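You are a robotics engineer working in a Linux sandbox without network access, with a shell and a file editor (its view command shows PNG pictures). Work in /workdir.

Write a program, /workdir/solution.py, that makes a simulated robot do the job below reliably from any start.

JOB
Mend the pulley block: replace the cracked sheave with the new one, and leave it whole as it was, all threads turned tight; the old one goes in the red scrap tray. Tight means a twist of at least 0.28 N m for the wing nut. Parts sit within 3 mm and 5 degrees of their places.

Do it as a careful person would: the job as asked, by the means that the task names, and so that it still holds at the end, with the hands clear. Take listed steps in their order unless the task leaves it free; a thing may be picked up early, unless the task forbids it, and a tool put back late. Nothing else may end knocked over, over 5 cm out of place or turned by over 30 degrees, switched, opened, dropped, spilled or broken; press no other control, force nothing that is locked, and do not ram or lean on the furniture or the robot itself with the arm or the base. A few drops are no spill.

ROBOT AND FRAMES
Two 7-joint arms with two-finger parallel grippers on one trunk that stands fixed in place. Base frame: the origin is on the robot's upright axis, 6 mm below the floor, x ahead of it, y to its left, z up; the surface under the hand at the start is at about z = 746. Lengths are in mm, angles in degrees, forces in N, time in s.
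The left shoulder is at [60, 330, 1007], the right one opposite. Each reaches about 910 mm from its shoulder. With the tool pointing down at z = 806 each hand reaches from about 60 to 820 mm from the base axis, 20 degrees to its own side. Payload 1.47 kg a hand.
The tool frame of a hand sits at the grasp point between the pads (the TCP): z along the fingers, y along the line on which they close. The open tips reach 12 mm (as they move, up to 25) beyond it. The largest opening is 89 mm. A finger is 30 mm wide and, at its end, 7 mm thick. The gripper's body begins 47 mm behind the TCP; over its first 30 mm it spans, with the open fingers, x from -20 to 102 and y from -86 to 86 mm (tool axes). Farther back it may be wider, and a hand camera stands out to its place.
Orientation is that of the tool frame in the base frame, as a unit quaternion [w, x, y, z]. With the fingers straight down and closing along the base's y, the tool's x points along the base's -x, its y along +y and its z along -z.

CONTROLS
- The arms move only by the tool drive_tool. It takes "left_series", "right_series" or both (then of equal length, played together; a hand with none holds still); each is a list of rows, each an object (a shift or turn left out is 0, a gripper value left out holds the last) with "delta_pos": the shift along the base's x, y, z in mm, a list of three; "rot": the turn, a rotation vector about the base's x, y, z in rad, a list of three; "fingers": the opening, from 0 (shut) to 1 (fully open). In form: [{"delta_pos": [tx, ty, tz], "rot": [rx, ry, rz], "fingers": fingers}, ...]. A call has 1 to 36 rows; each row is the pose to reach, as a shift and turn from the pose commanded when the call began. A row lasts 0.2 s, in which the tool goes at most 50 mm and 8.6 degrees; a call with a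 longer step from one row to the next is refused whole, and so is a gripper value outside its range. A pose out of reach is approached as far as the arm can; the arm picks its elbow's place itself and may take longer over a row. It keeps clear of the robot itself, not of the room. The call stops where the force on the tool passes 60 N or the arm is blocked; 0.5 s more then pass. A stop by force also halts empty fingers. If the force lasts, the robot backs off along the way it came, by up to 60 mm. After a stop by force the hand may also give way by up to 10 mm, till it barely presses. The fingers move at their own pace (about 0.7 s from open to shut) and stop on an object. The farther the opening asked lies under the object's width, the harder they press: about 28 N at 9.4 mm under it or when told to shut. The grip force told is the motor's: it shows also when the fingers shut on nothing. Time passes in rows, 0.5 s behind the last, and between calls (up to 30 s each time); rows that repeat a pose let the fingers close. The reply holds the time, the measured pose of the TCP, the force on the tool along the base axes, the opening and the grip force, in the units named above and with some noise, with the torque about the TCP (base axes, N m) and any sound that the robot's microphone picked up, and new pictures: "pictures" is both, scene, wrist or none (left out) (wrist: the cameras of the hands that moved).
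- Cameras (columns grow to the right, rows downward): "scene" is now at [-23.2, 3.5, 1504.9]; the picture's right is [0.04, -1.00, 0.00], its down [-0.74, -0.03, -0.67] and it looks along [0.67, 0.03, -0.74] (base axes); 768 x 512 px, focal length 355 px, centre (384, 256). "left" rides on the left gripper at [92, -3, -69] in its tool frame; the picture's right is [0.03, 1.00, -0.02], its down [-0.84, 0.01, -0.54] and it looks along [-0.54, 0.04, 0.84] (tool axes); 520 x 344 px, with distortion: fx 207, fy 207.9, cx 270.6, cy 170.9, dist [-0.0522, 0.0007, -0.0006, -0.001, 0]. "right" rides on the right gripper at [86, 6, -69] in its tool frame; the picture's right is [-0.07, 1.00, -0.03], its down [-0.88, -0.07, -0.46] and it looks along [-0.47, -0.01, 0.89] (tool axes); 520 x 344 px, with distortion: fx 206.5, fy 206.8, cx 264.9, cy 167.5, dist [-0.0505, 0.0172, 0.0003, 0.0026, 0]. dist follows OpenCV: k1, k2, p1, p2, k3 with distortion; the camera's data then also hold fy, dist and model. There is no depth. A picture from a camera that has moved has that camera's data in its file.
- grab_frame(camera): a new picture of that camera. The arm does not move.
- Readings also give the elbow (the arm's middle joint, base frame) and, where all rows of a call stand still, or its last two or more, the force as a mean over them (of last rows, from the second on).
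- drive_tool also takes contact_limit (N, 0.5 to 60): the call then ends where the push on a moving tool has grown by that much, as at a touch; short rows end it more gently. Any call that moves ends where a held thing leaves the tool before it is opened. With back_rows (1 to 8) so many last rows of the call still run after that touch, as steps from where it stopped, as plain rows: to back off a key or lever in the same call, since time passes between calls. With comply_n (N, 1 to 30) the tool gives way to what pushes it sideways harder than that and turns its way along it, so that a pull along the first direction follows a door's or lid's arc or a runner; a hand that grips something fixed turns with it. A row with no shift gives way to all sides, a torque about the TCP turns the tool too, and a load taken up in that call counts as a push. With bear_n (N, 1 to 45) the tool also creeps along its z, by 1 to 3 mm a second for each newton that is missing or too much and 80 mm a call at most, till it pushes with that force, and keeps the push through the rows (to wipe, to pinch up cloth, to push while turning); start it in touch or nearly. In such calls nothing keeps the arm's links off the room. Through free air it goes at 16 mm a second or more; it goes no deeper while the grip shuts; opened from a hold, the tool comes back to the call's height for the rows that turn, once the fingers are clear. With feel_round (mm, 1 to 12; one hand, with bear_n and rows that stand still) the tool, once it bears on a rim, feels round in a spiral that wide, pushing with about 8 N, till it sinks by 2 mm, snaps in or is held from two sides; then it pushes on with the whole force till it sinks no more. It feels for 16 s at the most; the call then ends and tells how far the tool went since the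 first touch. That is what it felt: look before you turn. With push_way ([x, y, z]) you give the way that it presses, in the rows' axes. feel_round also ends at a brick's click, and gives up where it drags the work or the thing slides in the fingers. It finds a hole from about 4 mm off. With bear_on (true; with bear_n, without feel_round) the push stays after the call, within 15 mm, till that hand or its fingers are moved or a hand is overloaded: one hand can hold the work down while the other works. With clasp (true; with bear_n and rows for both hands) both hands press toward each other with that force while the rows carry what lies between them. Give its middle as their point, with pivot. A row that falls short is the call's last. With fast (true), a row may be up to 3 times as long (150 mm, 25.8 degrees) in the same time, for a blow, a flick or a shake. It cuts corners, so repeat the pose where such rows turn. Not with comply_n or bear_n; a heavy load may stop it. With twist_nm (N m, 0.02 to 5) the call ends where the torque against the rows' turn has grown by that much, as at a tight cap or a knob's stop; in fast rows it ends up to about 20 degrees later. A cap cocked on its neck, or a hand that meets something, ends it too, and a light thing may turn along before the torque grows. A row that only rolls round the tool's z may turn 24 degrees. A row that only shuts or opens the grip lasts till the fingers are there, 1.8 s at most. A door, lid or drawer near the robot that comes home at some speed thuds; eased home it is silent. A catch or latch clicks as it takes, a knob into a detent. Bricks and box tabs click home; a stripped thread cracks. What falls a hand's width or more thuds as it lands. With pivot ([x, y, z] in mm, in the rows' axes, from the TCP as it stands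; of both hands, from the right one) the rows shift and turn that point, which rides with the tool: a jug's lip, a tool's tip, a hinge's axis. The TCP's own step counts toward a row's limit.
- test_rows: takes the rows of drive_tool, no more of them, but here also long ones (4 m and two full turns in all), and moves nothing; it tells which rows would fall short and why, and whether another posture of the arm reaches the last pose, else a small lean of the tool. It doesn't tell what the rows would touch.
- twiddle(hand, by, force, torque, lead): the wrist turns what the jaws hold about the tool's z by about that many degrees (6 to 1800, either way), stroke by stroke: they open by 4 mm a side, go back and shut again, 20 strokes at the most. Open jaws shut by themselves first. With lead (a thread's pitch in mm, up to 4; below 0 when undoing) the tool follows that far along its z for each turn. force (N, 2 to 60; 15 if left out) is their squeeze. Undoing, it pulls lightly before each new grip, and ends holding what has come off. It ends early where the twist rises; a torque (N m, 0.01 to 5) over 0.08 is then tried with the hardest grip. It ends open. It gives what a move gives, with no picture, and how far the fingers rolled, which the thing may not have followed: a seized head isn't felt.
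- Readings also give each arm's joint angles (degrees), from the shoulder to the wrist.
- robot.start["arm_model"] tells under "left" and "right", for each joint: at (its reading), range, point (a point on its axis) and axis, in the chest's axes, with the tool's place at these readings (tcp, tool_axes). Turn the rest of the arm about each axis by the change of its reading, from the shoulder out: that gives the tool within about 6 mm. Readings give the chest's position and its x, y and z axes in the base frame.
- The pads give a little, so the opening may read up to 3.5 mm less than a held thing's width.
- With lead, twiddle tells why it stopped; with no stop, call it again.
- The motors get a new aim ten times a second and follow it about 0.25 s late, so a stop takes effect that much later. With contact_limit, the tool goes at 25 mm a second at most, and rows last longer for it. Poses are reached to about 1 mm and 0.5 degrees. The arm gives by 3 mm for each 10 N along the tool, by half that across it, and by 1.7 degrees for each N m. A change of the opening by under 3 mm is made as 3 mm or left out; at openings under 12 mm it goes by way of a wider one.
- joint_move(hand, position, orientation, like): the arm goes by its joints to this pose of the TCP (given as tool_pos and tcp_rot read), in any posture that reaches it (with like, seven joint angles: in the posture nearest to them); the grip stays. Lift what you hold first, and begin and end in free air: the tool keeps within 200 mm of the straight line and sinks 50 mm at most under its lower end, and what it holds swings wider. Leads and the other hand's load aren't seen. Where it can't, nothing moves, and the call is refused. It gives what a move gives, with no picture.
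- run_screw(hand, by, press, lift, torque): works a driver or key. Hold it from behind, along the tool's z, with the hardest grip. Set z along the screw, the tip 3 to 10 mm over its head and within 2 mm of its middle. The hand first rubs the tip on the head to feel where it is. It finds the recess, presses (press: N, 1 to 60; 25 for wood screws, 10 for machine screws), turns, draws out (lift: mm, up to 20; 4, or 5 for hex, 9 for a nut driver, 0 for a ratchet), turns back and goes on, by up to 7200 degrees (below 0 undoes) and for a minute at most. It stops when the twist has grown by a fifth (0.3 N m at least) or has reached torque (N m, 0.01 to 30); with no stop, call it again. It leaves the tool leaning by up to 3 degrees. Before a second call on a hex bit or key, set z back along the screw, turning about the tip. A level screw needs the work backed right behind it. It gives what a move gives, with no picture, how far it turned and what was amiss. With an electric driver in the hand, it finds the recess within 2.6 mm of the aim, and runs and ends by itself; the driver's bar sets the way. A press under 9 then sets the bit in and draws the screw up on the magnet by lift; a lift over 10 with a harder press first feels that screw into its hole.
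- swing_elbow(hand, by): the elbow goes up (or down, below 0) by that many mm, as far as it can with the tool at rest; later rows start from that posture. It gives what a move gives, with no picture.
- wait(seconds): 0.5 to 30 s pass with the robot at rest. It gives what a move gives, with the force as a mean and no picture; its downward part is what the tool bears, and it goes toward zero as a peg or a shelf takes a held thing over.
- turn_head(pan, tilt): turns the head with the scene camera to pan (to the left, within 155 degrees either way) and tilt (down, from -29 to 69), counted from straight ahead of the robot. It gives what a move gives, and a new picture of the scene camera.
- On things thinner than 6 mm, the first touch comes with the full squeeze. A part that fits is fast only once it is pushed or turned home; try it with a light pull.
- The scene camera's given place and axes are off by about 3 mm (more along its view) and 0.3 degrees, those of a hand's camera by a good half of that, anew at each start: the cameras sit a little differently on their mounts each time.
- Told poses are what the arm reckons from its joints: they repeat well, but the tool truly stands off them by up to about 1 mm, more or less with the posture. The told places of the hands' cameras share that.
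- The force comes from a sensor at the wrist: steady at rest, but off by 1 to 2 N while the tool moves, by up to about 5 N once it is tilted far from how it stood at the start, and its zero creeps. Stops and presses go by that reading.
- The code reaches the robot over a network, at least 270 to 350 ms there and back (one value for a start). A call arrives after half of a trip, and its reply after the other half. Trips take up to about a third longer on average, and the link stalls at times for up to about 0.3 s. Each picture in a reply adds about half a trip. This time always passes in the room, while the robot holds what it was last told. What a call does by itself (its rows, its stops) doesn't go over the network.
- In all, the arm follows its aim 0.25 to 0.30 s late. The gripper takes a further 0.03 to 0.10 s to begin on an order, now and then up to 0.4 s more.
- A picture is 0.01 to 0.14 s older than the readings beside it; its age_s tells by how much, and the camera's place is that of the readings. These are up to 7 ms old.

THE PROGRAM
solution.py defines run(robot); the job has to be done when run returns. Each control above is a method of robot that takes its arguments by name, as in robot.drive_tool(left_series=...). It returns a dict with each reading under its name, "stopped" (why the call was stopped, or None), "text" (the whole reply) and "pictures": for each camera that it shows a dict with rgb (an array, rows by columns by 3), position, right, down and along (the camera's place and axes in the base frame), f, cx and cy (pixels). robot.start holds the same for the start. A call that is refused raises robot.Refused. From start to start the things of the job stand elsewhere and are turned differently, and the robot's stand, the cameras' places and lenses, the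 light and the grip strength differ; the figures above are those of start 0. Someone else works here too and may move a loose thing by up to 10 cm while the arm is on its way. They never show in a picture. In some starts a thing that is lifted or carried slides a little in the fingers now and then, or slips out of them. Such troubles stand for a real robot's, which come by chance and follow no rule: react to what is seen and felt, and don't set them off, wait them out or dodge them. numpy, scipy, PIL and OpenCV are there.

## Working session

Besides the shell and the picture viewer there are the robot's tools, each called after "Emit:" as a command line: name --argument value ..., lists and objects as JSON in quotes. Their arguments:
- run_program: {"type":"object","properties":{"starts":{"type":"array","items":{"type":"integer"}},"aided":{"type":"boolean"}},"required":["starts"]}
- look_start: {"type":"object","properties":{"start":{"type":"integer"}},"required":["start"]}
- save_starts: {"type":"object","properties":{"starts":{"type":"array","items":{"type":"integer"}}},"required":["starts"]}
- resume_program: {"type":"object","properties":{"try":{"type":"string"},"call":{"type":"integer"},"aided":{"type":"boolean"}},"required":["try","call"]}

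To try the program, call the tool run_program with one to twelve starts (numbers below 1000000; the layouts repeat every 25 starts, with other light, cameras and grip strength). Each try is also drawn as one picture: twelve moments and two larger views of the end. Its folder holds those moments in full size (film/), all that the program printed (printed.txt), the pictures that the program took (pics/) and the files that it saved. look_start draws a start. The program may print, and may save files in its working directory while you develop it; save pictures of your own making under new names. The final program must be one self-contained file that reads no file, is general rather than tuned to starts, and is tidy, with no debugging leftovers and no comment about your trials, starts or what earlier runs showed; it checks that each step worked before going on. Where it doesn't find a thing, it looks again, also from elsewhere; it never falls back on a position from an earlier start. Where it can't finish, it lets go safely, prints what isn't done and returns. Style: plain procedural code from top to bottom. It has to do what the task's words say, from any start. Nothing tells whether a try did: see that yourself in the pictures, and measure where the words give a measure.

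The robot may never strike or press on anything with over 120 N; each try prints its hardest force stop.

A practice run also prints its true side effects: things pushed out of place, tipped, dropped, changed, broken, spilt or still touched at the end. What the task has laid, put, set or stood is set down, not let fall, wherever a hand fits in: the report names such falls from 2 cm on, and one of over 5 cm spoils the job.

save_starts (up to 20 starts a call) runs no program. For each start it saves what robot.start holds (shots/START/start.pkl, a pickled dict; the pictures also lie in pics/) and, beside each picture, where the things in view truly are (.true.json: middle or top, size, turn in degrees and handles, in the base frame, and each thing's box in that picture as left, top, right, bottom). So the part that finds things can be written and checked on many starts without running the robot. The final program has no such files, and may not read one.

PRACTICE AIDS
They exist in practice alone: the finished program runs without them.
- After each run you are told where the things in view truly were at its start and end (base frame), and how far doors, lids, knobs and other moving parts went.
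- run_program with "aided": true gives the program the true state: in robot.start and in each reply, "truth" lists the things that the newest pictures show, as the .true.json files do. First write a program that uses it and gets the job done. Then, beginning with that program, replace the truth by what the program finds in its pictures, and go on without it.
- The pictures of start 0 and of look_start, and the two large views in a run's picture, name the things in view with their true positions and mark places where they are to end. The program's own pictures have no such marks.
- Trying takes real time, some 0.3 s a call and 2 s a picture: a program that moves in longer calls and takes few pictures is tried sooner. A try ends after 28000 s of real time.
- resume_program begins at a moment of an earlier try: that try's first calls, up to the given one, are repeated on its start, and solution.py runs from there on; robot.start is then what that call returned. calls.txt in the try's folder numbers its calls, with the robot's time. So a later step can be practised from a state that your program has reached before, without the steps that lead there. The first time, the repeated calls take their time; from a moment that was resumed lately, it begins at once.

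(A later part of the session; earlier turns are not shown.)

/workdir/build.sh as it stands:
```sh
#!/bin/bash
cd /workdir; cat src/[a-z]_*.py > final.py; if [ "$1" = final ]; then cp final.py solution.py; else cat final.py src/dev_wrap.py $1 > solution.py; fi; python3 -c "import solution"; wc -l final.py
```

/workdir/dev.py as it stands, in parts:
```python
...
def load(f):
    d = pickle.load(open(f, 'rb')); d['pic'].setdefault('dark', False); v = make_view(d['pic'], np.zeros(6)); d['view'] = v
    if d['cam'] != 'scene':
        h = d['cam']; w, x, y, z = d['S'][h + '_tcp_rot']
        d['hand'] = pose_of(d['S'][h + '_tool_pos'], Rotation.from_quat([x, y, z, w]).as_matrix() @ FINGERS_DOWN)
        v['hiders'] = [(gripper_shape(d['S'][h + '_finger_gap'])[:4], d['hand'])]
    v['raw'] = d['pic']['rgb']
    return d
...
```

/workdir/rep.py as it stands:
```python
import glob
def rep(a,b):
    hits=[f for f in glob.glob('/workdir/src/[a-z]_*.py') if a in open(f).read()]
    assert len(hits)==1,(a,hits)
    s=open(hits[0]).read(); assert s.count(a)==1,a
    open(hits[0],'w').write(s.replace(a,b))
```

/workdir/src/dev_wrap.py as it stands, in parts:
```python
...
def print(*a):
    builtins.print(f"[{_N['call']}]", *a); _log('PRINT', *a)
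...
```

```bash
cd /workdir; rm -rf runs/03[0-3]_*/pics; for s in 3087 3012; do echo ==== $s; grep -E "SPOT|SEAT|CRACKS|PRINT|FALLEN|BEST|TONE|BRING|BLOCK" runs/033_start$s/log.txt | cut -c1-170; done
```

```text
==== 3087
   BEST find_block 0.28
   BEST sight_block 0.39
   BEST sight_block 0.36
   BEST sight_block 0.41
   BLOCK right 680.33 25.81 749.02 -86.23 0.00 0.00 | 0.31 0.63 -0.27 0.04 -0.21 -0.13
   BEST sight_block 0.34
   BEST sight_block 0.36
   BEST sight_block 0.3
   BLOCK left 681.57 24.99 750.29 -86.16 0.00 0.00 | -0.05 1.48 -1.60 0.25 -0.03 -0.02
   SPOT tray True table 0 [867.0 256.9 750.3 -105.9 0.0 0.0] 0.7s ('red scrap tray', [858.0, 265.0], 749.0, -105.0, 0)
   SPOT new sheave True table 0 [645.8 -328.5 750.3 0.0 0.0 0.0] 0.8s ('new sheave', [641.0, -318.0], 749.0, 176.0, 0)
== BRING hook-end nut table
   SEAT hook-end nut 0.0 0.0 0.8 0.3 0.0 0.0 0.48
   SPOT hook-end nut True block 0 [677.8 81.9 837.1 -85.9 0.0 0.0] 0.8s ('wing nut', [677.0, 83.0], 835.0, -86.0, 0)
   SPOT hook-end nut True table 0 [539.5 18.7 750.3 226.6 0.0 0.0] 1.0s ('wing nut', [539.0, 20.0], 749.0, 46.0, 0)
== BRING tail-end nut table
   SEAT tail-end nut 0.6 -0.0 0.6 1.0 0.0 0.0 0.46
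   SPOT tail-end nut True block 0 [684.6 -31.1 835.6 -85.2 0.0 0.0] 0.6s ('wing nut', [686.0, -31.0], 835.0, -85.0, 0)
   SPOT tail-end nut True table 0 [540.3 -80.7 749.0 -42.7 0.0 0.0] 1.2s ('wing nut', [540.0, -80.0], 749.0, -42.0, 0)
== BRING top cheek table
   SEAT top cheek -0.5 0.6 -1.0 0.0 0.0 0.0 0.39
   SPOT top cheek True block 0 [681.1 25.6 821.3 -86.2 0.0 0.0] 0.2s ('top cheek', [680.0, 26.0], 821.0, -86.0, 0)
   SPOT top cheek True table 0 [500.6 159.7 750.3 -86.6 0.0 0.0] 0.6s ('top cheek', [500.0, 161.0], 749.0, -86.0, 0)
   SEAT upper sheave -0.6 -0.2 0.1 0.0 0.0 0.0 0.41
   SPOT upper sheave True block 0 [681.0 24.8 804.4 -86.2 0.0 0.0] 0.3s ('sheave', [681.0, 26.0], 803.0, -86.0, 0)
   TONE 4.39
   TONE 4.13
== BRING upper sheave table
   SEAT upper sheave -0.7 0.1 0.3 0.0 0.0 0.0 0.42
   SPOT upper sheave True block 0 [680.8 25.1 804.6 -86.2 0.0 0.0] 0.3s ('sheave', [681.0, 26.0], 803.0, -86.0, 0)
   SPOT upper sheave True table 0 [420.5 -60.1 750.3 0.0 0.0 0.0] 0.5s ('sheave', [421.0, -59.0], 749.0, -86.0, 0)
== BRING middle cheek table
   SEAT middle cheek -0.5 -0.0 -0.5 0.0 0.0 0.0 0.34
   SPOT middle cheek True block 0 [681.1 25.0 793.8 -86.2 0.0 0.0] 0.6s ('middle cheek', [681.0, 26.0], 793.0, -86.0, 0)
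   SPOT middle cheek True table 0 [480.0 -220.8 750.3 -86.4 0.0 0.0] 1.2s ('middle cheek', [480.0, -220.0], 749.0, -86.0, 0)
== BRING lower sheave tray
   CRACKS 2 682.6 26.0 776.3 0.0 0.0 0.0 0.35
   CRACKS 40 905.0 244.9 753.8 0.0 0.0 0.0 0.0
   CRACKS 130 585.6 68.0 750.3 0.0 0.0 0.0 0.1
   SPOT lower sheave False block 0 [681.6 25.0 776.3 -86.2 0.0 0.0] 0.7s ('cracked sheave', [681.0, 26.0], 775.0, -86.0, 0)
   CRACKS 2 681.6 25.0 776.3 0.0 0.0 0.0 0.53
   CRACKS 40 895.0 259.9 753.8 0.0 0.0 0.0 0.0
   CRACKS 220 601.6 118.0 750.3 0.0 0.0 0.0 0.2
   SPOT lower sheave True block 0 [681.6 25.0 776.3 0.0 0.0 0.0] 1.2s ('cracked sheave', [681.0, 26.0], 775.0, -86.0, 0)
   CRACKS 2 682.6 26.0 776.3 0.0 0.0 0.0 0.22
   CRACKS 40 901.0 260.9 753.8 0.0 0.0 0.0 0.0
   CRACKS 130 599.6 80.0 750.3 0.0 0.0 0.0 0.11
   SPOT lower sheave False block 0 [681.6 25.0 776.3 0.0 0.0 0.0] 0.7s ('cracked sheave', [681.0, 26.0], 775.0, -86.0, 0)
   CRACKS 2 681.6 25.0 776.3 0.0 0.0 0.0 0.71
   CRACKS 40 901.0 241.9 753.8 0.0 0.0 0.0 0.0
   CRACKS 220 570.6 26.0 750.3 0.0 0.0 0.0 0.12
   SPOT lower sheave True block 0 [681.6 25.0 776.3 0.0 0.0 0.0] 1.2s ('cracked sheave', [681.0, 26.0], 775.0, -86.0, 0)
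   CRACKS 2 681.6 26.0 776.3 0.0 0.0 0.0 0.49
   CRACKS 40 897.0 280.9 753.8 0.0 0.0 0.0 0.0
   CRACKS 130 750.6 -81.0 750.3 0.0 0.0 0.0 0.13
   SPOT lower sheave True block 0 [681.6 26.0 776.3 0.0 0.0 0.0] 0.7s ('cracked sheave', [681.0, 26.0], 775.0, -86.0, 0)
   SPOT tray True table 0 [859.3 265.4 750.3 -109.2 0.0 0.0] 0.4s ('red scrap tray', [858.0, 265.0], 749.0, -105.0, 0)
   CRACKS 15 860.6 264.7 753.8 0.0 0.0 0.0 0.88
   SPOT tray True table 0 [857.7 264.1 750.3 -106.2 0.0 0.0] 0.4s ('red scrap tray', [858.0, 265.0], 749.0, -105.0, 0)
== BRING new sheave block
   SPOT new sheave True table 0 [640.4 -319.1 749.0 0.0 0.0 0.0] 0.4s ('new sheave', [641.0, -318.0], 749.0, 176.0, 0)
   SPOT new sheave True table 0 [400.3 59.9 750.3 0.0 0.0 0.0] 0.5s ('new sheave', [400.0, 61.0], 749.0, 178.0, 0)
PRINT new sheave to the block: the fingers did not close on it
   SPOT new sheave True table 0 [388.9 145.3 750.3 0.0 0.0 0.0] 0.5s ('new sheave', [388.0, 147.0], 749.0, -180.0, 0)
   SPOT new sheave True table 0 [388.7 145.8 750.3 0.0 0.0 0.0] 0.4s ('new sheave', [388.0, 147.0], 749.0, -180.0, 0)
   SEAT new sheave -0.1 -0.2 0.0 0.0 0.0 0.0 0.33
   SPOT new sheave True block 0 [681.4 24.8 776.3 -86.2 0.0 0.0] 0.4s ('new sheave', [681.0, 26.0], 775.0, -176.0, 0)
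== BRING middle cheek block
   SPOT middle cheek True table 0 [480.0 -220.9 750.3 -86.5 0.0 0.0] 1.4s ('middle cheek', [480.0, -220.0], 749.0, -86.0, 0)
   SEAT middle cheek -0.2 0.2 -0.5 0.0 0.0 0.0 0.31
   SPOT middle cheek True block 0 [681.4 25.2 793.8 -86.2 0.0 0.0] 0.6s ('middle cheek', [681.0, 25.0], 793.0, -87.0, 0)
== BRING upper sheave block
   SPOT upper sheave True table 0 [421.1 -60.0 750.3 0.0 0.0 0.0] 0.5s ('sheave', [421.0, -59.0], 749.0, -86.0, 0)
   SEAT upper sheave -0.9 -0.1 0.2 0.0 0.0 0.0 0.53
   SPOT upper sheave True block 0 [680.6 24.9 804.5 -86.2 0.0 0.0] 0.2s ('sheave', [681.0, 26.0], 803.0, -83.0, 0)
== BRING top cheek block
   SPOT top cheek True table 0 [500.6 160.1 750.3 -86.6 0.0 0.0] 0.6s ('top cheek', [500.0, 161.0], 749.0, -86.0, 0)
   SEAT top cheek -0.1 -0.4 -0.2 0.0 0.0 0.0 0.47
   SPOT top cheek True block 0 [681.5 24.6 822.1 -86.2 0.0 0.0] 0.2s ('top cheek', [681.0, 26.0], 821.0, -86.0, 0)
== BRING tail-end nut block
   SPOT tail-end nut True table 0 [540.4 -80.8 749.0 -42.1 0.0 0.0] 1.2s ('wing nut', [540.0, -80.0], 749.0, -42.0, 0)
   SEAT tail-end nut -0.0 -0.2 1.5 10.2 0.0 0.0 0.42
   SPOT tail-end nut True block 0 [684.1 -31.3 836.5 -76.0 0.0 0.0] 0.7s ('wing nut', [684.0, -31.0], 835.0, -76.0, 0)
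== BRING hook-end nut block
   SPOT hook-end nut True table 0 [540.1 18.9 750.3 226.1 0.0 0.0] 1.2s ('wing nut', [539.0, 20.0], 749.0, 46.0, 0)
   SEAT hook-end nut 0.4 0.1 0.2 -83.6 0.0 0.0 0.37
   SPOT hook-end nut True block 0 [678.2 81.9 836.5 -169.8 0.0 0.0] 0.7s ('wing nut', [678.0, 83.0], 835.0, -168.0, 0)
PRINT The block is mended, its nuts are tight at 0.54 and 0.55 N m, and the cracked sheave is in the scrap tray.
==== 3012
   BEST find_block 0.33
   BEST sight_block 0.39
   BEST sight_block 0.35
   BEST sight_block 0.4
   BLOCK right 680.66 27.15 748.90 -85.95 0.00 0.00 | 1.45 -0.75 -1.35 0.16 -0.08 -0.03
   BEST sight_block 0.47
   BEST sight_block 0.42
   BEST sight_block 0.47
   BLOCK left 681.81 27.02 749.89 -86.01 0.00 0.00 | 0.30 1.54 1.80 0.15 0.04 0.03
   SPOT tray True table 0 [849.2 261.5 749.9 -104.9 0.0 0.0] 0.7s ('red scrap tray', [858.0, 265.0], 749.0, -105.0, 0)
   SPOT new sheave True table 0 [638.8 -319.7 749.9 0.0 0.0 0.0] 0.7s ('new sheave', [641.0, -318.0], 749.0, 176.0, 0)
== BRING hook-end nut table
   SEAT hook-end nut -0.0 0.0 0.0 -0.6 0.0 0.0 0.52
   SPOT hook-end nut True block 0 [677.8 83.9 835.9 -86.6 0.0 0.0] 0.7s ('wing nut', [677.0, 83.0], 835.0, -86.0, 0)
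   SPOT hook-end nut True table 0 [540.6 20.5 749.9 226.5 0.0 0.0] 1.2s ('wing nut', [540.0, 20.0], 749.0, 46.0, 0)
== BRING tail-end nut table
   SEAT tail-end nut 0.7 0.1 -0.4 0.4 0.0 0.0 0.48
   SPOT tail-end nut True block 0 [685.4 -29.6 834.5 -85.5 0.0 0.0] 0.8s ('wing nut', [686.0, -31.0], 835.0, -85.0, 0)
   SPOT tail-end nut True table 0 [540.9 -80.0 748.9 -41.6 0.0 0.0] 1.1s ('wing nut', [541.0, -80.0], 749.0, 137.0, 0)
== BRING top cheek table
   SEAT top cheek -0.4 0.0 -0.5 0.0 0.0 0.0 0.53
   SPOT top cheek True block 0 [681.4 27.1 821.4 -86.0 0.0 0.0] 0.1s ('top cheek', [681.0, 26.0], 821.0, -86.0, 0)
   SPOT top cheek True table 0 [519.6 179.3 749.9 -87.3 0.0 0.0] 0.5s ('top cheek', [520.0, 179.0], 749.0, -86.0, 0)
   SEAT upper sheave -0.7 0.1 0.2 0.0 0.0 0.0 0.46
   SPOT upper sheave True block 0 [681.1 27.1 804.1 -86.0 0.0 0.0] 0.3s ('sheave', [681.0, 26.0], 803.0, -86.0, 0)
   TONE 4.07
   TONE 4.02
== BRING upper sheave table
   SEAT upper sheave -0.9 -0.1 0.4 0.0 0.0 0.0 0.46
   SPOT upper sheave True block 0 [680.9 26.9 804.3 -86.0 0.0 0.0] 0.3s ('sheave', [681.0, 26.0], 803.0, -86.0, 0)
   SPOT upper sheave True table 0 [420.4 -60.0 749.9 0.0 0.0 0.0] 0.5s ('sheave', [420.0, -61.0], 749.0, -86.0, 0)
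== BRING middle cheek table
   SEAT middle cheek -0.6 -0.4 0.5 0.0 0.0 0.0 0.45
   SPOT middle cheek True block 0 [681.2 26.6 794.4 -86.0 0.0 0.0] 0.5s ('middle cheek', [681.0, 26.0], 793.0, -86.0, 0)
   SPOT middle cheek True table 0 [399.9 120.4 749.9 -86.1 0.0 0.0] 1.2s ('middle cheek', [400.0, 120.0], 749.0, -86.0, 0)
== BRING lower sheave tray
   CRACKS 2 682.8 27.0 775.9 0.0 0.0 0.0 0.7
   CRACKS 40 826.2 235.5 753.4 0.0 0.0 0.0 0.0
   CRACKS 130 576.8 -48.0 749.9 0.0 0.0 0.0 0.42
   SPOT lower sheave True block 0 [682.8 27.0 775.9 0.0 0.0 0.0] 0.8s ('cracked sheave', [681.0, 26.0], 775.0, -86.0, 0)
PRINT lower sheave to the tray: it slipped out of the fingers
   CRACKS 2 681.8 25.0 775.9 0.0 0.0 0.0 0.0
   CRACKS 40 818.2 257.5 753.4 0.0 0.0 0.0 0.02
   CRACKS 220 943.3 146.9 749.9 0.0 0.0 0.0 0.43
   SPOT lower sheave False lost 0 [829.3 230.9 749.9 59.8 0.0 0.0] 1.2s ('cracked sheave', [743.0, 112.0], 747.0, -137.0, 26)
   CRACKS 2 681.8 29.0 775.9 0.0 0.0 0.0 0.0
   CRACKS 40 836.2 287.5 753.4 0.0 0.0 0.0 0.01
   CRACKS 220 919.3 269.9 749.9 0.0 0.0 0.0 0.37
   SPOT lower sheave False lost 0 [829.3 230.9 749.9 59.8 0.0 0.0] 1.0s ('cracked sheave', [743.0, 112.0], 747.0, -137.0, 26)
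   CRACKS 2 649.8 -5.0 775.9 0.0 0.0 0.0 0.0
   CRACKS 40 809.2 261.5 753.4 0.0 0.0 0.0 0.0
   CRACKS 220 909.3 61.9 749.9 0.0 0.0 0.0 0.3
   SPOT lower sheave False lost 0 [829.3 230.9 749.9 59.8 0.0 0.0] 1.2s ('cracked sheave', [743.0, 112.0], 747.0, -137.0, 26)
   CRACKS 2 682.8 26.0 775.9 0.0 0.0 0.0 0.0
   CRACKS 40 844.2 232.5 753.4 0.0 0.0 0.0 0.0
   CRACKS 560 219.0 129.0 749.9 0.0 0.0 0.0 0.33
   SPOT lower sheave False lost 0 [829.3 230.9 749.9 59.8 0.0 0.0] 5.8s ('cracked sheave', [743.0, 112.0], 747.0, -137.0, 26)
   CRACKS 2 681.8 29.0 775.9 0.0 0.0 0.0 0.0
   CRACKS 40 813.2 263.5 753.4 0.0 0.0 0.0 0.13
   CRACKS 260 486.1 94.0 749.9 0.0 0.0 0.0 0.27
   SPOT lower sheave False lost 0 [829.3 230.9 749.9 59.8 0.0 0.0] 1.5s ('cracked sheave', [743.0, 112.0], 747.0, -137.0, 26)
   CRACKS 2 680.8 26.0 775.9 0.0 0.0 0.0 0.01
   CRACKS 40 872.2 249.5 753.4 0.0 0.0 0.0 0.0
   CRACKS 260 755.1 137.0 749.9 0.0 0.0 0.0 0.43
   SPOT lower sheave False lost 0 [829.3 230.9 749.9 59.8 0.0 0.0] 1.1s ('cracked sheave', [743.0, 112.0], 747.0, -137.0, 26)
   CRACKS 2 682.8 27.0 775.9 0.0 0.0 0.0 0.06
   CRACKS 40 779.2 191.5 753.4 0.0 0.0 0.0 0.0
   CRACKS 260 568.1 94.0 749.9 0.0 0.0 0.0 0.36
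   SPOT lower sheave False lost 0 [829.3 230.9 749.9 59.8 0.0 0.0] 1.4s ('cracked sheave', [743.0, 112.0], 747.0, -137.0, 26)
   CRACKS 2 679.8 27.0 775.9 0.0 0.0 0.0 0.1
   CRACKS 40 834.2 224.5 753.4 0.0 0.0 0.0 0.0
   CRACKS 260 749.5 107.7 749.9 0.0 0.0 0.0 0.88
   SPOT lower sheave True table 0 [749.5 107.7 749.9 0.0 0.0 0.0] 1.5s ('cracked sheave', [743.0, 112.0], 747.0, -137.0, 26)
   CRACKS 2 681.8 25.0 775.9 0.0 0.0 0.0 0.08
   CRACKS 40 847.2 293.5 753.4 0.0 0.0 0.0 0.0
   CRACKS 130 785.5 166.7 749.9 0.0 0.0 0.0 0.31
   SPOT lower sheave False table 0 [749.5 107.7 749.9 0.0 0.0 0.0] 0.8s ('cracked sheave', [743.0, 112.0], 747.0, -137.0, 26)
   SPOT tray True table 0 [861.5 267.1 749.9 -107.9 0.0 0.0] 0.4s ('red scrap tray', [858.0, 265.0], 749.0, -105.0, 0)
   CRACKS 15 860.3 267.6 753.4 0.0 0.0 0.0 0.95
   SPOT tray True table 0 [875.7 260.3 749.9 -107.7 0.0 0.0] 0.4s ('red scrap tray', [858.0, 265.0], 749.0, -105.0, 0)
== BRING new sheave block
   SPOT new sheave True table 0 [575.6 -342.3 748.9 0.0 0.0 0.0] 0.4s ('new sheave', [575.0, -343.0], 749.0, 179.0, 0)
   SPOT new sheave True table 0 [575.5 -342.8 748.9 0.0 0.0 0.0] 0.5s ('new sheave', [575.0, -343.0], 749.0, 179.0, 0)
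   SPOT new sheave True table 0 [500.4 -180.3 749.9 0.0 0.0 0.0] 0.5s ('new sheave', [500.0, -181.0], 749.0, 179.0, 0)
   SEAT new sheave -1.0 -0.5 0.0 0.0 0.0 0.0 0.41
   SPOT new sheave True block 0 [680.8 26.5 775.9 -86.0 0.0 0.0] 0.4s ('new sheave', [680.0, 26.0], 775.0, -176.0, 0)
== BRING middle cheek block
   SPOT middle cheek True table 0 [399.9 120.0 749.9 -86.1 0.0 0.0] 1.2s ('middle cheek', [400.0, 120.0], 749.0, -86.0, 0)
PRINT middle cheek to the block: it slipped out of the fingers
   SEAT middle cheek -0.9 -0.7 -0.8 0.0 0.0 0.0 0.39
   FALLEN middle cheek False lost 0 [678.4 25.7 749.9 -86.1 0.0 0.0] 12.7s ('hook cheek', [678.0, 64.0, 804.0], -86.0, 0)
   SPOT middle cheek False lost 0 [678.4 25.7 749.9 -86.1 0.0 0.0] 1.6s ('hook cheek', [678.0, 64.0], 761.0, -86.0, 0)
   SPOT middle cheek False lost 0 [678.4 25.7 749.9 -86.1 0.0 0.0] 1.6s ('hook cheek', [678.0, 64.0], 761.0, -86.0, 0)
   SPOT middle cheek False lost 0 [678.4 25.7 749.9 -86.1 0.0 0.0] 1.6s ('hook cheek', [678.0, 64.0], 761.0, -86.0, 0)
   SPOT middle cheek False lost 0 [678.4 25.7 749.9 -86.1 0.0 0.0] 1.8s ('middle cheek', [680.0, 25.0], 793.0, -86.0, 0)
   SEAT middle cheek -0.6 -0.7 -0.8 0.0 0.0 0.0 0.42
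   FALLEN middle cheek True block 0 [680.9 26.0 792.8 -86.0 0.1 -0.1] 12.6s ('middle cheek', [680.0, 25.0, 807.0], -86.0, 0)
   SEAT middle cheek -0.9 0.1 -1.8 0.0 0.0 0.0 0.44
   SPOT middle cheek True block 0 [680.9 27.1 792.1 -86.0 0.0 0.0] 0.5s ('middle cheek', [680.0, 25.0], 793.0, -86.0, 0)
== BRING upper sheave block
   SPOT upper sheave True table 0 [420.2 -60.2 749.9 0.0 0.0 0.0] 0.5s ('sheave', [420.0, -61.0], 749.0, -86.0, 0)
   SEAT upper sheave 0.0 0.8 0.7 0.0 0.0 0.0 0.47
   SPOT upper sheave True block 0 [681.9 27.8 804.6 -86.0 0.0 0.0] 0.3s ('sheave', [682.0, 27.0], 803.0, -84.0, 0)
== BRING top cheek block
   SPOT top cheek True table 0 [520.2 179.6 749.9 -86.0 0.0 0.0] 0.5s ('top cheek', [520.0, 179.0], 749.0, -86.0, 0)
   SEAT top cheek -0.2 0.4 -0.2 0.0 0.0 0.0 0.58
   SPOT top cheek True block 0 [681.6 27.4 821.7 -86.0 0.0 0.0] 0.2s ('top cheek', [681.0, 27.0], 821.0, -86.0, 0)
== BRING tail-end nut block
   SPOT tail-end nut True table 0 [541.0 -79.6 748.9 -41.5 0.0 0.0] 1.1s ('wing nut', [541.0, -80.0], 749.0, 137.0, 0)
   SEAT tail-end nut -0.6 0.0 -0.3 11.7 0.0 0.0 0.43
   SPOT tail-end nut True block 0 [684.1 -29.7 834.6 -74.3 0.0 0.0] 0.7s ('wing nut', [684.0, -30.0], 835.0, 106.0, 0)
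== BRING hook-end nut block
   SPOT hook-end nut True table 0 [540.5 20.6 749.9 226.0 0.0 0.0] 1.1s ('wing nut', [540.0, 20.0], 749.0, 46.0, 0)
   SEAT hook-end nut 0.3 -0.0 -1.0 -85.4 0.0 0.0 0.44
   SPOT hook-end nut True block 0 [678.1 83.8 834.9 -171.4 0.0 0.0] 0.7s ('wing nut', [678.0, 82.0], 835.0, -171.0, 0)
PRINT The block is mended, its nuts are tight at 0.60 and 0.53 N m, and the cracked sheave is in the scrap tray.
```

```bash
cd /workdir && for s in 219 3079; do echo ==== $s; grep -E "SPOT|SEAT|CRACKS|PRINT|FALLEN|BEST|TONE|BRING|BLOCK" runs/033_start$s/log.txt | cut -c1-150; done
```

```text
==== 219
   BEST find_block 0.2
   BEST sight_block 0.32
   BEST sight_block 0.57
   BEST sight_block 0.46
   BLOCK right 648.10 -1.29 735.98 -89.53 0.00 0.00 | 0.70 0.58 2.47 0.01 0.00 0.01
   BEST sight_block 0.31
   BEST sight_block 0.47
   BEST sight_block 0.41
   BLOCK left 648.55 -1.58 736.29 -89.47 0.00 0.00 | -0.83 1.51 1.25 -0.03 -0.03 -0.03
   SPOT tray True table 0 [691.6 345.4 736.3 -90.2 0.0 0.0] 0.7s ('red scrap tray', [688.0, 341.0], 736.0, -88.0, 0)
   SPOT new sheave True table 0 [664.4 -336.4 736.3 0.0 0.0 0.0] 0.6s ('new sheave', [664.0, -341.0], 736.0, 146.0, 0)
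== BRING hook-end nut table
   SEAT hook-end nut 0.1 0.1 0.5 0.2 0.0 0.0 0.47
   SPOT hook-end nut True block 0 [648.2 55.5 822.7 -89.3 0.0 0.0] 0.8s ('wing nut', [648.0, 56.0], 822.0, -90.0, 0)
   SPOT hook-end nut True table 0 [500.6 0.3 736.3 222.2 0.0 0.0] 1.1s ('wing nut', [501.0, 0.0], 736.0, 43.0, 0)
== BRING tail-end nut table
   SEAT tail-end nut 0.3 -0.1 0.9 1.0 0.0 0.0 0.42
   SPOT tail-end nut True block 0 [648.9 -58.4 822.9 -88.5 0.0 0.0] 0.7s ('wing nut', [650.0, -59.0], 822.0, -89.0, 0)
   SPOT tail-end nut True table 0 [499.1 -99.8 736.0 -43.3 0.0 0.0] 1.2s ('wing nut', [499.0, -99.0], 736.0, -43.0, 0)
== BRING top cheek table
   SEAT top cheek -0.4 0.2 -0.7 0.0 0.0 0.0 0.54
   SPOT top cheek True block 0 [647.7 -1.1 807.3 -89.5 0.0 0.0] 0.2s ('top cheek', [648.0, -1.0], 808.0, -90.0, 0)
   SPOT top cheek True table 0 [460.8 159.8 736.0 -89.7 0.0 0.0] 0.6s ('top cheek', [461.0, 160.0], 736.0, -90.0, 0)
   SEAT upper sheave -0.4 0.1 0.5 0.0 0.0 0.0 0.53
   SPOT upper sheave True block 0 [647.7 -1.2 790.4 -89.5 0.0 0.0] 0.3s ('sheave', [648.0, -1.0], 790.0, -90.0, 0)
   TONE 4.76
   TONE 4.24
== BRING upper sheave table
   SEAT upper sheave -0.3 -0.2 0.3 0.0 0.0 0.0 0.53
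   SPOT upper sheave True block 0 [647.8 -1.5 790.3 -89.5 0.0 0.0] 0.3s ('sheave', [648.0, -1.0], 790.0, -90.0, 0)
   SPOT upper sheave True table 0 [379.9 -79.8 736.0 0.0 0.0 0.0] 0.5s ('sheave', [380.0, -79.0], 736.0, -90.0, 0)
== BRING middle cheek table
   SEAT middle cheek -0.1 0.5 -0.4 0.0 0.0 0.0 0.42
   SPOT middle cheek True block 0 [648.0 -0.8 779.5 -89.5 0.0 0.0] 0.6s ('middle cheek', [648.0, -1.0], 780.0, -90.0, 0)
   SPOT middle cheek True table 0 [499.8 -261.0 736.0 -89.7 0.0 0.0] 1.3s ('middle cheek', [500.0, -260.0], 736.0, -90.0, 0)
== BRING lower sheave tray
   CRACKS 2 648.1 -3.3 762.0 0.0 0.0 0.0 0.59
   CRACKS 40 621.6 275.4 739.8 0.0 0.0 0.0 0.0
   CRACKS 130 774.5 -5.6 736.0 0.0 0.0 0.0 0.29
   SPOT lower sheave True block 0 [648.1 -3.3 762.0 0.0 0.0 0.0] 0.7s ('cracked sheave', [648.0, -1.0], 762.0, -90.0, 0)
   CRACKS 2 616.5 -33.6 762.3 0.0 0.0 0.0 0.0
   CRACKS 40 722.6 368.4 739.8 0.0 0.0 0.0 0.0
   CRACKS 130 401.7 22.4 736.3 0.0 0.0 0.0 0.95
   SPOT lower sheave True table 0 [401.7 22.4 736.3 0.0 0.0 0.0] 0.7s ('cracked sheave', [401.0, 22.0], 736.0, -89.0, 0)
   SPOT tray True table 0 [686.9 340.6 736.3 -87.6 0.0 0.0] 0.5s ('red scrap tray', [688.0, 341.0], 736.0, -88.0, 0)
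   CRACKS 15 686.4 342.3 739.8 0.0 0.0 0.0 0.84
   SPOT tray True table 0 [687.3 340.8 736.3 -88.0 0.0 0.0] 0.5s ('red scrap tray', [688.0, 341.0], 736.0, -88.0, 0)
== BRING new sheave block
   SPOT new sheave True table 0 [663.0 -341.8 736.0 0.0 0.0 0.0] 0.5s ('new sheave', [664.0, -341.0], 736.0, 146.0, 0)
   SEAT new sheave -0.6 -0.0 0.1 0.0 0.0 0.0 0.42
   SPOT new sheave True block 0 [647.5 -1.3 762.1 -89.5 0.0 0.0] 0.5s ('new sheave', [648.0, -1.0], 762.0, 148.0, 0)
== BRING middle cheek block
   SPOT middle cheek True table 0 [499.9 -260.8 736.0 -89.7 0.0 0.0] 1.4s ('middle cheek', [500.0, -260.0], 736.0, -90.0, 0)
   SEAT middle cheek -0.3 0.6 -0.2 0.0 0.0 0.0 0.42
   SPOT middle cheek True block 0 [647.8 -0.7 779.8 -89.5 0.0 0.0] 0.5s ('middle cheek', [648.0, 0.0], 780.0, -90.0, 0)
== BRING upper sheave block
   SPOT upper sheave True table 0 [379.8 -79.5 736.0 0.0 0.0 0.0] 0.5s ('sheave', [380.0, -79.0], 736.0, -90.0, 0)
   SEAT upper sheave -0.3 0.4 -0.0 0.0 0.0 0.0 0.52
   SPOT upper sheave True block 0 [647.8 -0.8 789.9 -89.5 0.0 0.0] 0.3s ('sheave', [648.0, 0.0], 790.0, -89.0, 0)
== BRING top cheek block
   SPOT top cheek True table 0 [460.5 159.4 736.0 -89.8 0.0 0.0] 0.6s ('top cheek', [461.0, 160.0], 736.0, -90.0, 0)
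   SEAT top cheek 0.2 0.2 -0.5 0.0 0.0 0.0 0.52
   SPOT top cheek True block 0 [648.3 -1.1 807.5 -89.5 0.0 0.0] 0.2s ('top cheek', [649.0, -1.0], 808.0, -89.0, 0)
== BRING tail-end nut block
   SPOT tail-end nut True table 0 [499.2 -99.6 736.0 -43.8 0.0 0.0] 1.2s ('wing nut', [499.0, -99.0], 736.0, -43.0, 0)
   SEAT tail-end nut -0.5 0.0 2.8 12.6 0.0 0.0 0.48
   SPOT tail-end nut True block 0 [648.0 -58.2 824.8 -77.0 0.0 0.0] 0.7s ('wing nut', [648.0, -59.0], 822.0, -77.0, 0)
   SEAT tail-end nut -0.4 -0.1 1.0 8.8 0.0 0.0 0.48
   SPOT tail-end nut True block 0 [648.2 -58.4 823.0 -80.7 0.0 0.0] 0.7s ('wing nut', [648.0, -59.0], 822.0, -81.0, 0)
== BRING hook-end nut block
   SPOT hook-end nut True table 0 [500.6 0.2 736.3 222.4 0.0 0.0] 1.0s ('wing nut', [501.0, 0.0], 736.0, 43.0, 0)
   SEAT hook-end nut 0.4 0.0 -0.0 -85.3 0.0 0.0 0.42
   SPOT hook-end nut True block 0 [648.5 55.4 822.2 -174.8 0.0 0.0] 0.7s ('wing nut', [649.0, 55.0], 822.0, -174.0, 0)
PRINT The block is mended, its nuts are tight at 0.59 and 0.70 N m, and the cracked sheave is in the scrap tray.
==== 3079
   BEST find_block 0.24
   BEST sight_block 0.4
   BEST sight_block 0.51
   BEST sight_block 0.44
   BLOCK left 634.22 -52.52 743.45 -90.13 0.00 0.00 | -0.58 2.76 -1.27 -0.01 0.05 0.01
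   BEST sight_block 0.37
   BEST sight_block 0.41
   BEST sight_block 0.45
   BLOCK right 633.88 -52.58 743.31 -90.04 0.00 0.00 | 2.28 0.36 2.51 0.11 -0.17 -0.06
   SPOT tray True table 0 [731.6 248.2 743.3 -134.1 0.0 0.0] 0.7s ('red scrap tray', [736.0, 248.0], 743.0, -134.0, 0)
   SPOT new sheave True table 0 [544.3 -436.8 743.3 0.0 0.0 0.0] 0.7s ('new sheave', [546.0, -435.0], 743.0, -75.0, 0)
== BRING hook-end nut table
   SEAT hook-end nut -0.1 -0.0 -0.1 0.2 0.0 0.0 0.47
   SPOT hook-end nut True block 0 [634.2 4.5 829.3 -90.0 0.0 0.0] 0.7s ('wing nut', [634.0, 5.0], 829.0, -90.0, 0)
   SPOT hook-end nut True table 0 [500.6 -60.4 743.4 218.0 0.0 0.0] 1.1s ('wing nut', [500.0, -60.0], 743.0, 38.0, 0)
== BRING tail-end nut table
   SEAT tail-end nut 0.5 0.1 -1.1 0.9 0.0 0.0 0.51
   SPOT tail-end nut True block 0 [634.3 -109.5 828.2 -89.1 0.0 0.0] 0.7s ('wing nut', [634.0, -109.0], 829.0, -90.0, 0)
   SPOT tail-end nut True table 0 [499.7 40.3 743.3 -47.2 0.0 0.0] 1.0s ('wing nut', [500.0, 41.0], 743.0, 133.0, 0)
== BRING top cheek table
   SEAT top cheek -1.0 -0.0 -0.5 0.0 0.0 0.0 0.56
   SPOT top cheek True block 0 [632.8 -52.6 814.9 -90.0 0.0 0.0] 0.2s ('top cheek', [633.0, -52.0], 815.0, -90.0, 0)
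   SPOT top cheek True table 0 [461.4 -219.5 743.3 -90.0 0.0 0.0] 0.6s ('top cheek', [461.0, -219.0], 743.0, -90.0, 0)
   SEAT upper sheave -0.1 0.3 0.1 0.0 0.0 0.0 0.48
   SPOT upper sheave True block 0 [633.8 -52.3 797.4 -90.0 0.0 0.0] 0.3s ('sheave', [633.0, -52.0], 797.0, -90.0, 0)
   TONE 4.5
   TONE 4.09
== BRING upper sheave table
   SEAT upper sheave -0.0 0.2 0.2 0.0 0.0 0.0 0.46
   SPOT upper sheave True block 0 [633.8 -52.4 797.5 -90.0 0.0 0.0] 0.3s ('sheave', [633.0, -52.0], 797.0, -90.0, 0)
PRINT upper sheave to the table: it slipped out of the fingers
   SEAT upper sheave -0.4 0.4 19.0 0.0 0.0 0.0 0.16
   FALLEN upper sheave True table 0 [458.5 11.5 746.0 -79.8 -4.6 0.1] 6.8s ('sheave', [459.0, 13.0, 751.0], -89.0, 0)
   SPOT upper sheave True table 0 [459.1 12.4 743.3 0.0 0.0 0.0] 0.4s ('sheave', [459.0, 13.0], 743.0, -89.0, 0)
== BRING middle cheek table
   SEAT middle cheek -0.1 -0.2 -0.3 0.0 0.0 0.0 0.39
   SPOT middle cheek True block 0 [633.7 -52.8 787.0 -90.0 0.0 0.0] 0.5s ('middle cheek', [633.0, -52.0], 787.0, -90.0, 0)
   SPOT middle cheek True table 0 [480.8 201.2 743.3 -90.1 0.0 0.0] 1.3s ('middle cheek', [481.0, 201.0], 743.0, -90.0, 0)
== BRING lower sheave tray
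   CRACKS 2 634.9 -53.6 769.3 0.0 0.0 0.0 0.78
   CRACKS 40 661.6 178.2 746.8 0.0 0.0 0.0 0.0
   CRACKS 130 718.9 32.4 743.3 0.0 0.0 0.0 0.29
   SPOT lower sheave True block 0 [634.9 -53.6 769.3 0.0 0.0 0.0] 0.6s ('cracked sheave', [633.0, -52.0], 769.0, -90.0, 0)
   CRACKS 2 632.2 -52.5 769.4 0.0 0.0 0.0 0.0
   CRACKS 40 661.6 178.2 746.8 0.0 0.0 0.0 0.0
   CRACKS 130 379.4 -79.1 743.4 0.0 0.0 0.0 0.87
   SPOT lower sheave True table 0 [379.4 -79.1 743.4 0.0 0.0 0.0] 0.7s ('cracked sheave', [379.0, -79.0], 743.0, -90.0, 0)
   SPOT tray True table 0 [735.6 245.8 743.4 -131.5 0.0 0.0] 0.5s ('red scrap tray', [736.0, 248.0], 743.0, -134.0, 0)
   CRACKS 15 735.2 246.0 746.8 0.0 0.0 0.0 0.92
   SPOT tray True table 0 [735.3 248.5 743.4 -134.1 0.0 0.0] 0.5s ('red scrap tray', [736.0, 248.0], 743.0, -134.0, 0)
== BRING new sheave block
   SPOT new sheave True table 0 [545.8 -435.2 743.3 0.0 0.0 0.0] 0.5s ('new sheave', [546.0, -435.0], 743.0, -75.0, 0)
   SEAT new sheave 0.3 0.4 -0.0 0.0 0.0 0.0 0.47
   SPOT new sheave True block 0 [634.2 -52.2 769.3 -90.0 0.0 0.0] 0.4s ('new sheave', [634.0, -52.0], 769.0, -75.0, 0)
== BRING middle cheek block
   SPOT middle cheek True table 0 [480.7 201.0 743.3 -90.1 0.0 0.0] 1.2s ('middle cheek', [481.0, 201.0], 743.0, -90.0, 0)
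   SEAT middle cheek 0.1 -0.3 0.1 0.0 0.0 0.0 0.41
   SPOT middle cheek True block 0 [634.0 -52.9 787.4 -90.0 0.0 0.0] 0.5s ('middle cheek', [634.0, -52.0], 787.0, -90.0, 0)
== BRING upper sheave block
   SPOT upper sheave True table 0 [458.8 12.3 743.3 0.0 0.0 0.0] 0.4s ('sheave', [459.0, 13.0], 743.0, -89.0, 0)
   SEAT upper sheave 0.2 0.5 0.1 0.0 0.0 0.0 0.45
   SPOT upper sheave True block 0 [634.1 -52.1 797.4 -90.0 0.0 0.0] 0.3s ('sheave', [634.0, -52.0], 797.0, -59.0, 0)
== BRING top cheek block
   SPOT top cheek True table 0 [461.2 -219.6 743.3 -89.9 0.0 0.0] 0.5s ('top cheek', [461.0, -219.0], 743.0, -90.0, 0)
   SEAT top cheek 0.6 -0.2 -0.7 0.0 0.0 0.0 0.5
   SPOT top cheek True block 0 [634.5 -52.7 814.6 -90.0 0.0 0.0] 0.2s ('top cheek', [634.0, -52.0], 815.0, -90.0, 0)
== BRING tail-end nut block
   SPOT tail-end nut True table 0 [499.9 40.0 743.3 -46.7 0.0 0.0] 1.1s ('wing nut', [500.0, 41.0], 743.0, 133.0, 0)
   SEAT tail-end nut -0.2 0.1 -0.4 12.2 0.0 0.0 0.46
   SPOT tail-end nut True block 0 [633.7 -109.5 828.9 -77.9 0.0 0.0] 0.8s ('wing nut', [633.0, -109.0], 829.0, 103.0, 0)
== BRING hook-end nut block
   SPOT hook-end nut True table 0 [500.6 -60.5 743.4 218.2 0.0 0.0] 1.1s ('wing nut', [500.0, -60.0], 743.0, 38.0, 0)
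   SEAT hook-end nut 0.3 0.0 -0.4 -84.8 0.0 0.0 0.49
   SPOT hook-end nut True block 0 [634.7 4.5 829.1 -174.9 0.0 0.0] 0.7s ('wing nut', [635.0, 4.0], 829.0, -174.0, 0)
PRINT The block is mended, its nuts are tight at 0.50 and 0.54 N m, and the cracked sheave is in the scrap tray.
```

```bash
cd /workdir && ls shots | wc -l && python3 - <<'E'
import json,glob,collections
c=collections.Counter()
for d in sorted(glob.glob('shots/*')):
    fs=glob.glob(d+'/**/*scene*.true.json',recursive=True)
    if not fs: continue
    t=json.load(open(fs[0]))
    L=t if isinstance(t,list) else t.get('things',t)
    z={}
    for x in L:
        if 'centre' in x: z[x['name']]=x['centre'][2]
    if 'cracked sheave' in z and 'sheave' in z:
        k='upper' if z['cracked sheave']>z['sheave'] else 'lower'
    elif 'cracked sheave' in z and 'top cheek' in z:
        k='upper' if z['top cheek']-z['cracked sheave']<30 else 'lower'
    else: k='?'
    c[k]+=1
    if k!='lower': print(d,k,z if k=='?' else '')
print(c)
E
```

```text
131
Counter({'lower': 131})
```

```bash
cd /workdir && python3 - <<'E'
import pickle,glob,numpy as np
R=[]
for d in glob.glob('shots/*'):
    s=pickle.load(open(d+'/start.pkl','rb'))
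    R.append(([int(np.percentile(s['pictures'][c]['rgb'],40)) for c in ('scene','left','right')],d.split('/')[1]))
R.sort()
for r in R[:25]+R[-8:]: print(r)
E
```

```text
([1, 1, 1], '3003')
([1, 1, 1], '3012')
([1, 1, 1], '3055')
([1, 1, 1], '3079')
([2, 1, 1], '3000')
([2, 1, 1], '3087')
([53, 59, 62], '3048')
([53, 82, 89], '3093')
([56, 66, 63], '3042')
([62, 63, 69], '3005')
([62, 65, 67], '3038')
([62, 72, 80], '3057')
([62, 74, 77], '16')
([62, 80, 82], '3054')
([63, 58, 66], '3077')
([64, 68, 63], '3030')
([64, 69, 61], '3059')
([65, 53, 65], '22')
([65, 66, 73], '51')
([65, 71, 82], '3027')
([66, 64, 77], '21')
([66, 68, 86], '3022')
([67, 50, 69], '1001')
([67, 59, 64], '3052')
([67, 65, 80], '3080')
([93, 104, 99], '3083')
([94, 89, 114], '3090')
([94, 94, 90], '500003')
([97, 87, 111], '3060')
([100, 68, 85], '3062')
([103, 80, 103], '3014')
([110, 79, 95], '3020')
([126, 69, 77], '12')
```

```bash
cd /workdir && python3 - <<'E'
from rep import rep
rep("return match > (0.31 if part['kind'] == 'nut' or view['dark'] else 0.38)",
    "return match > (0.31 if part['kind'] == 'nut' else 0.27 if view['dark'] else 0.38)")
E
./build.sh final && awk 'length>120' solution.py | wc -l && python3 -m pyflakes solution.py 2>&1 | head; grep -n "open(\|pickle\|truth\|_log" solution.py; cp solution.py solution_v5.py; rm -rf src_v5; cp -r src src_v5
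```

```text
1542 final.py
0
python3.13: No module named pyflakes
```

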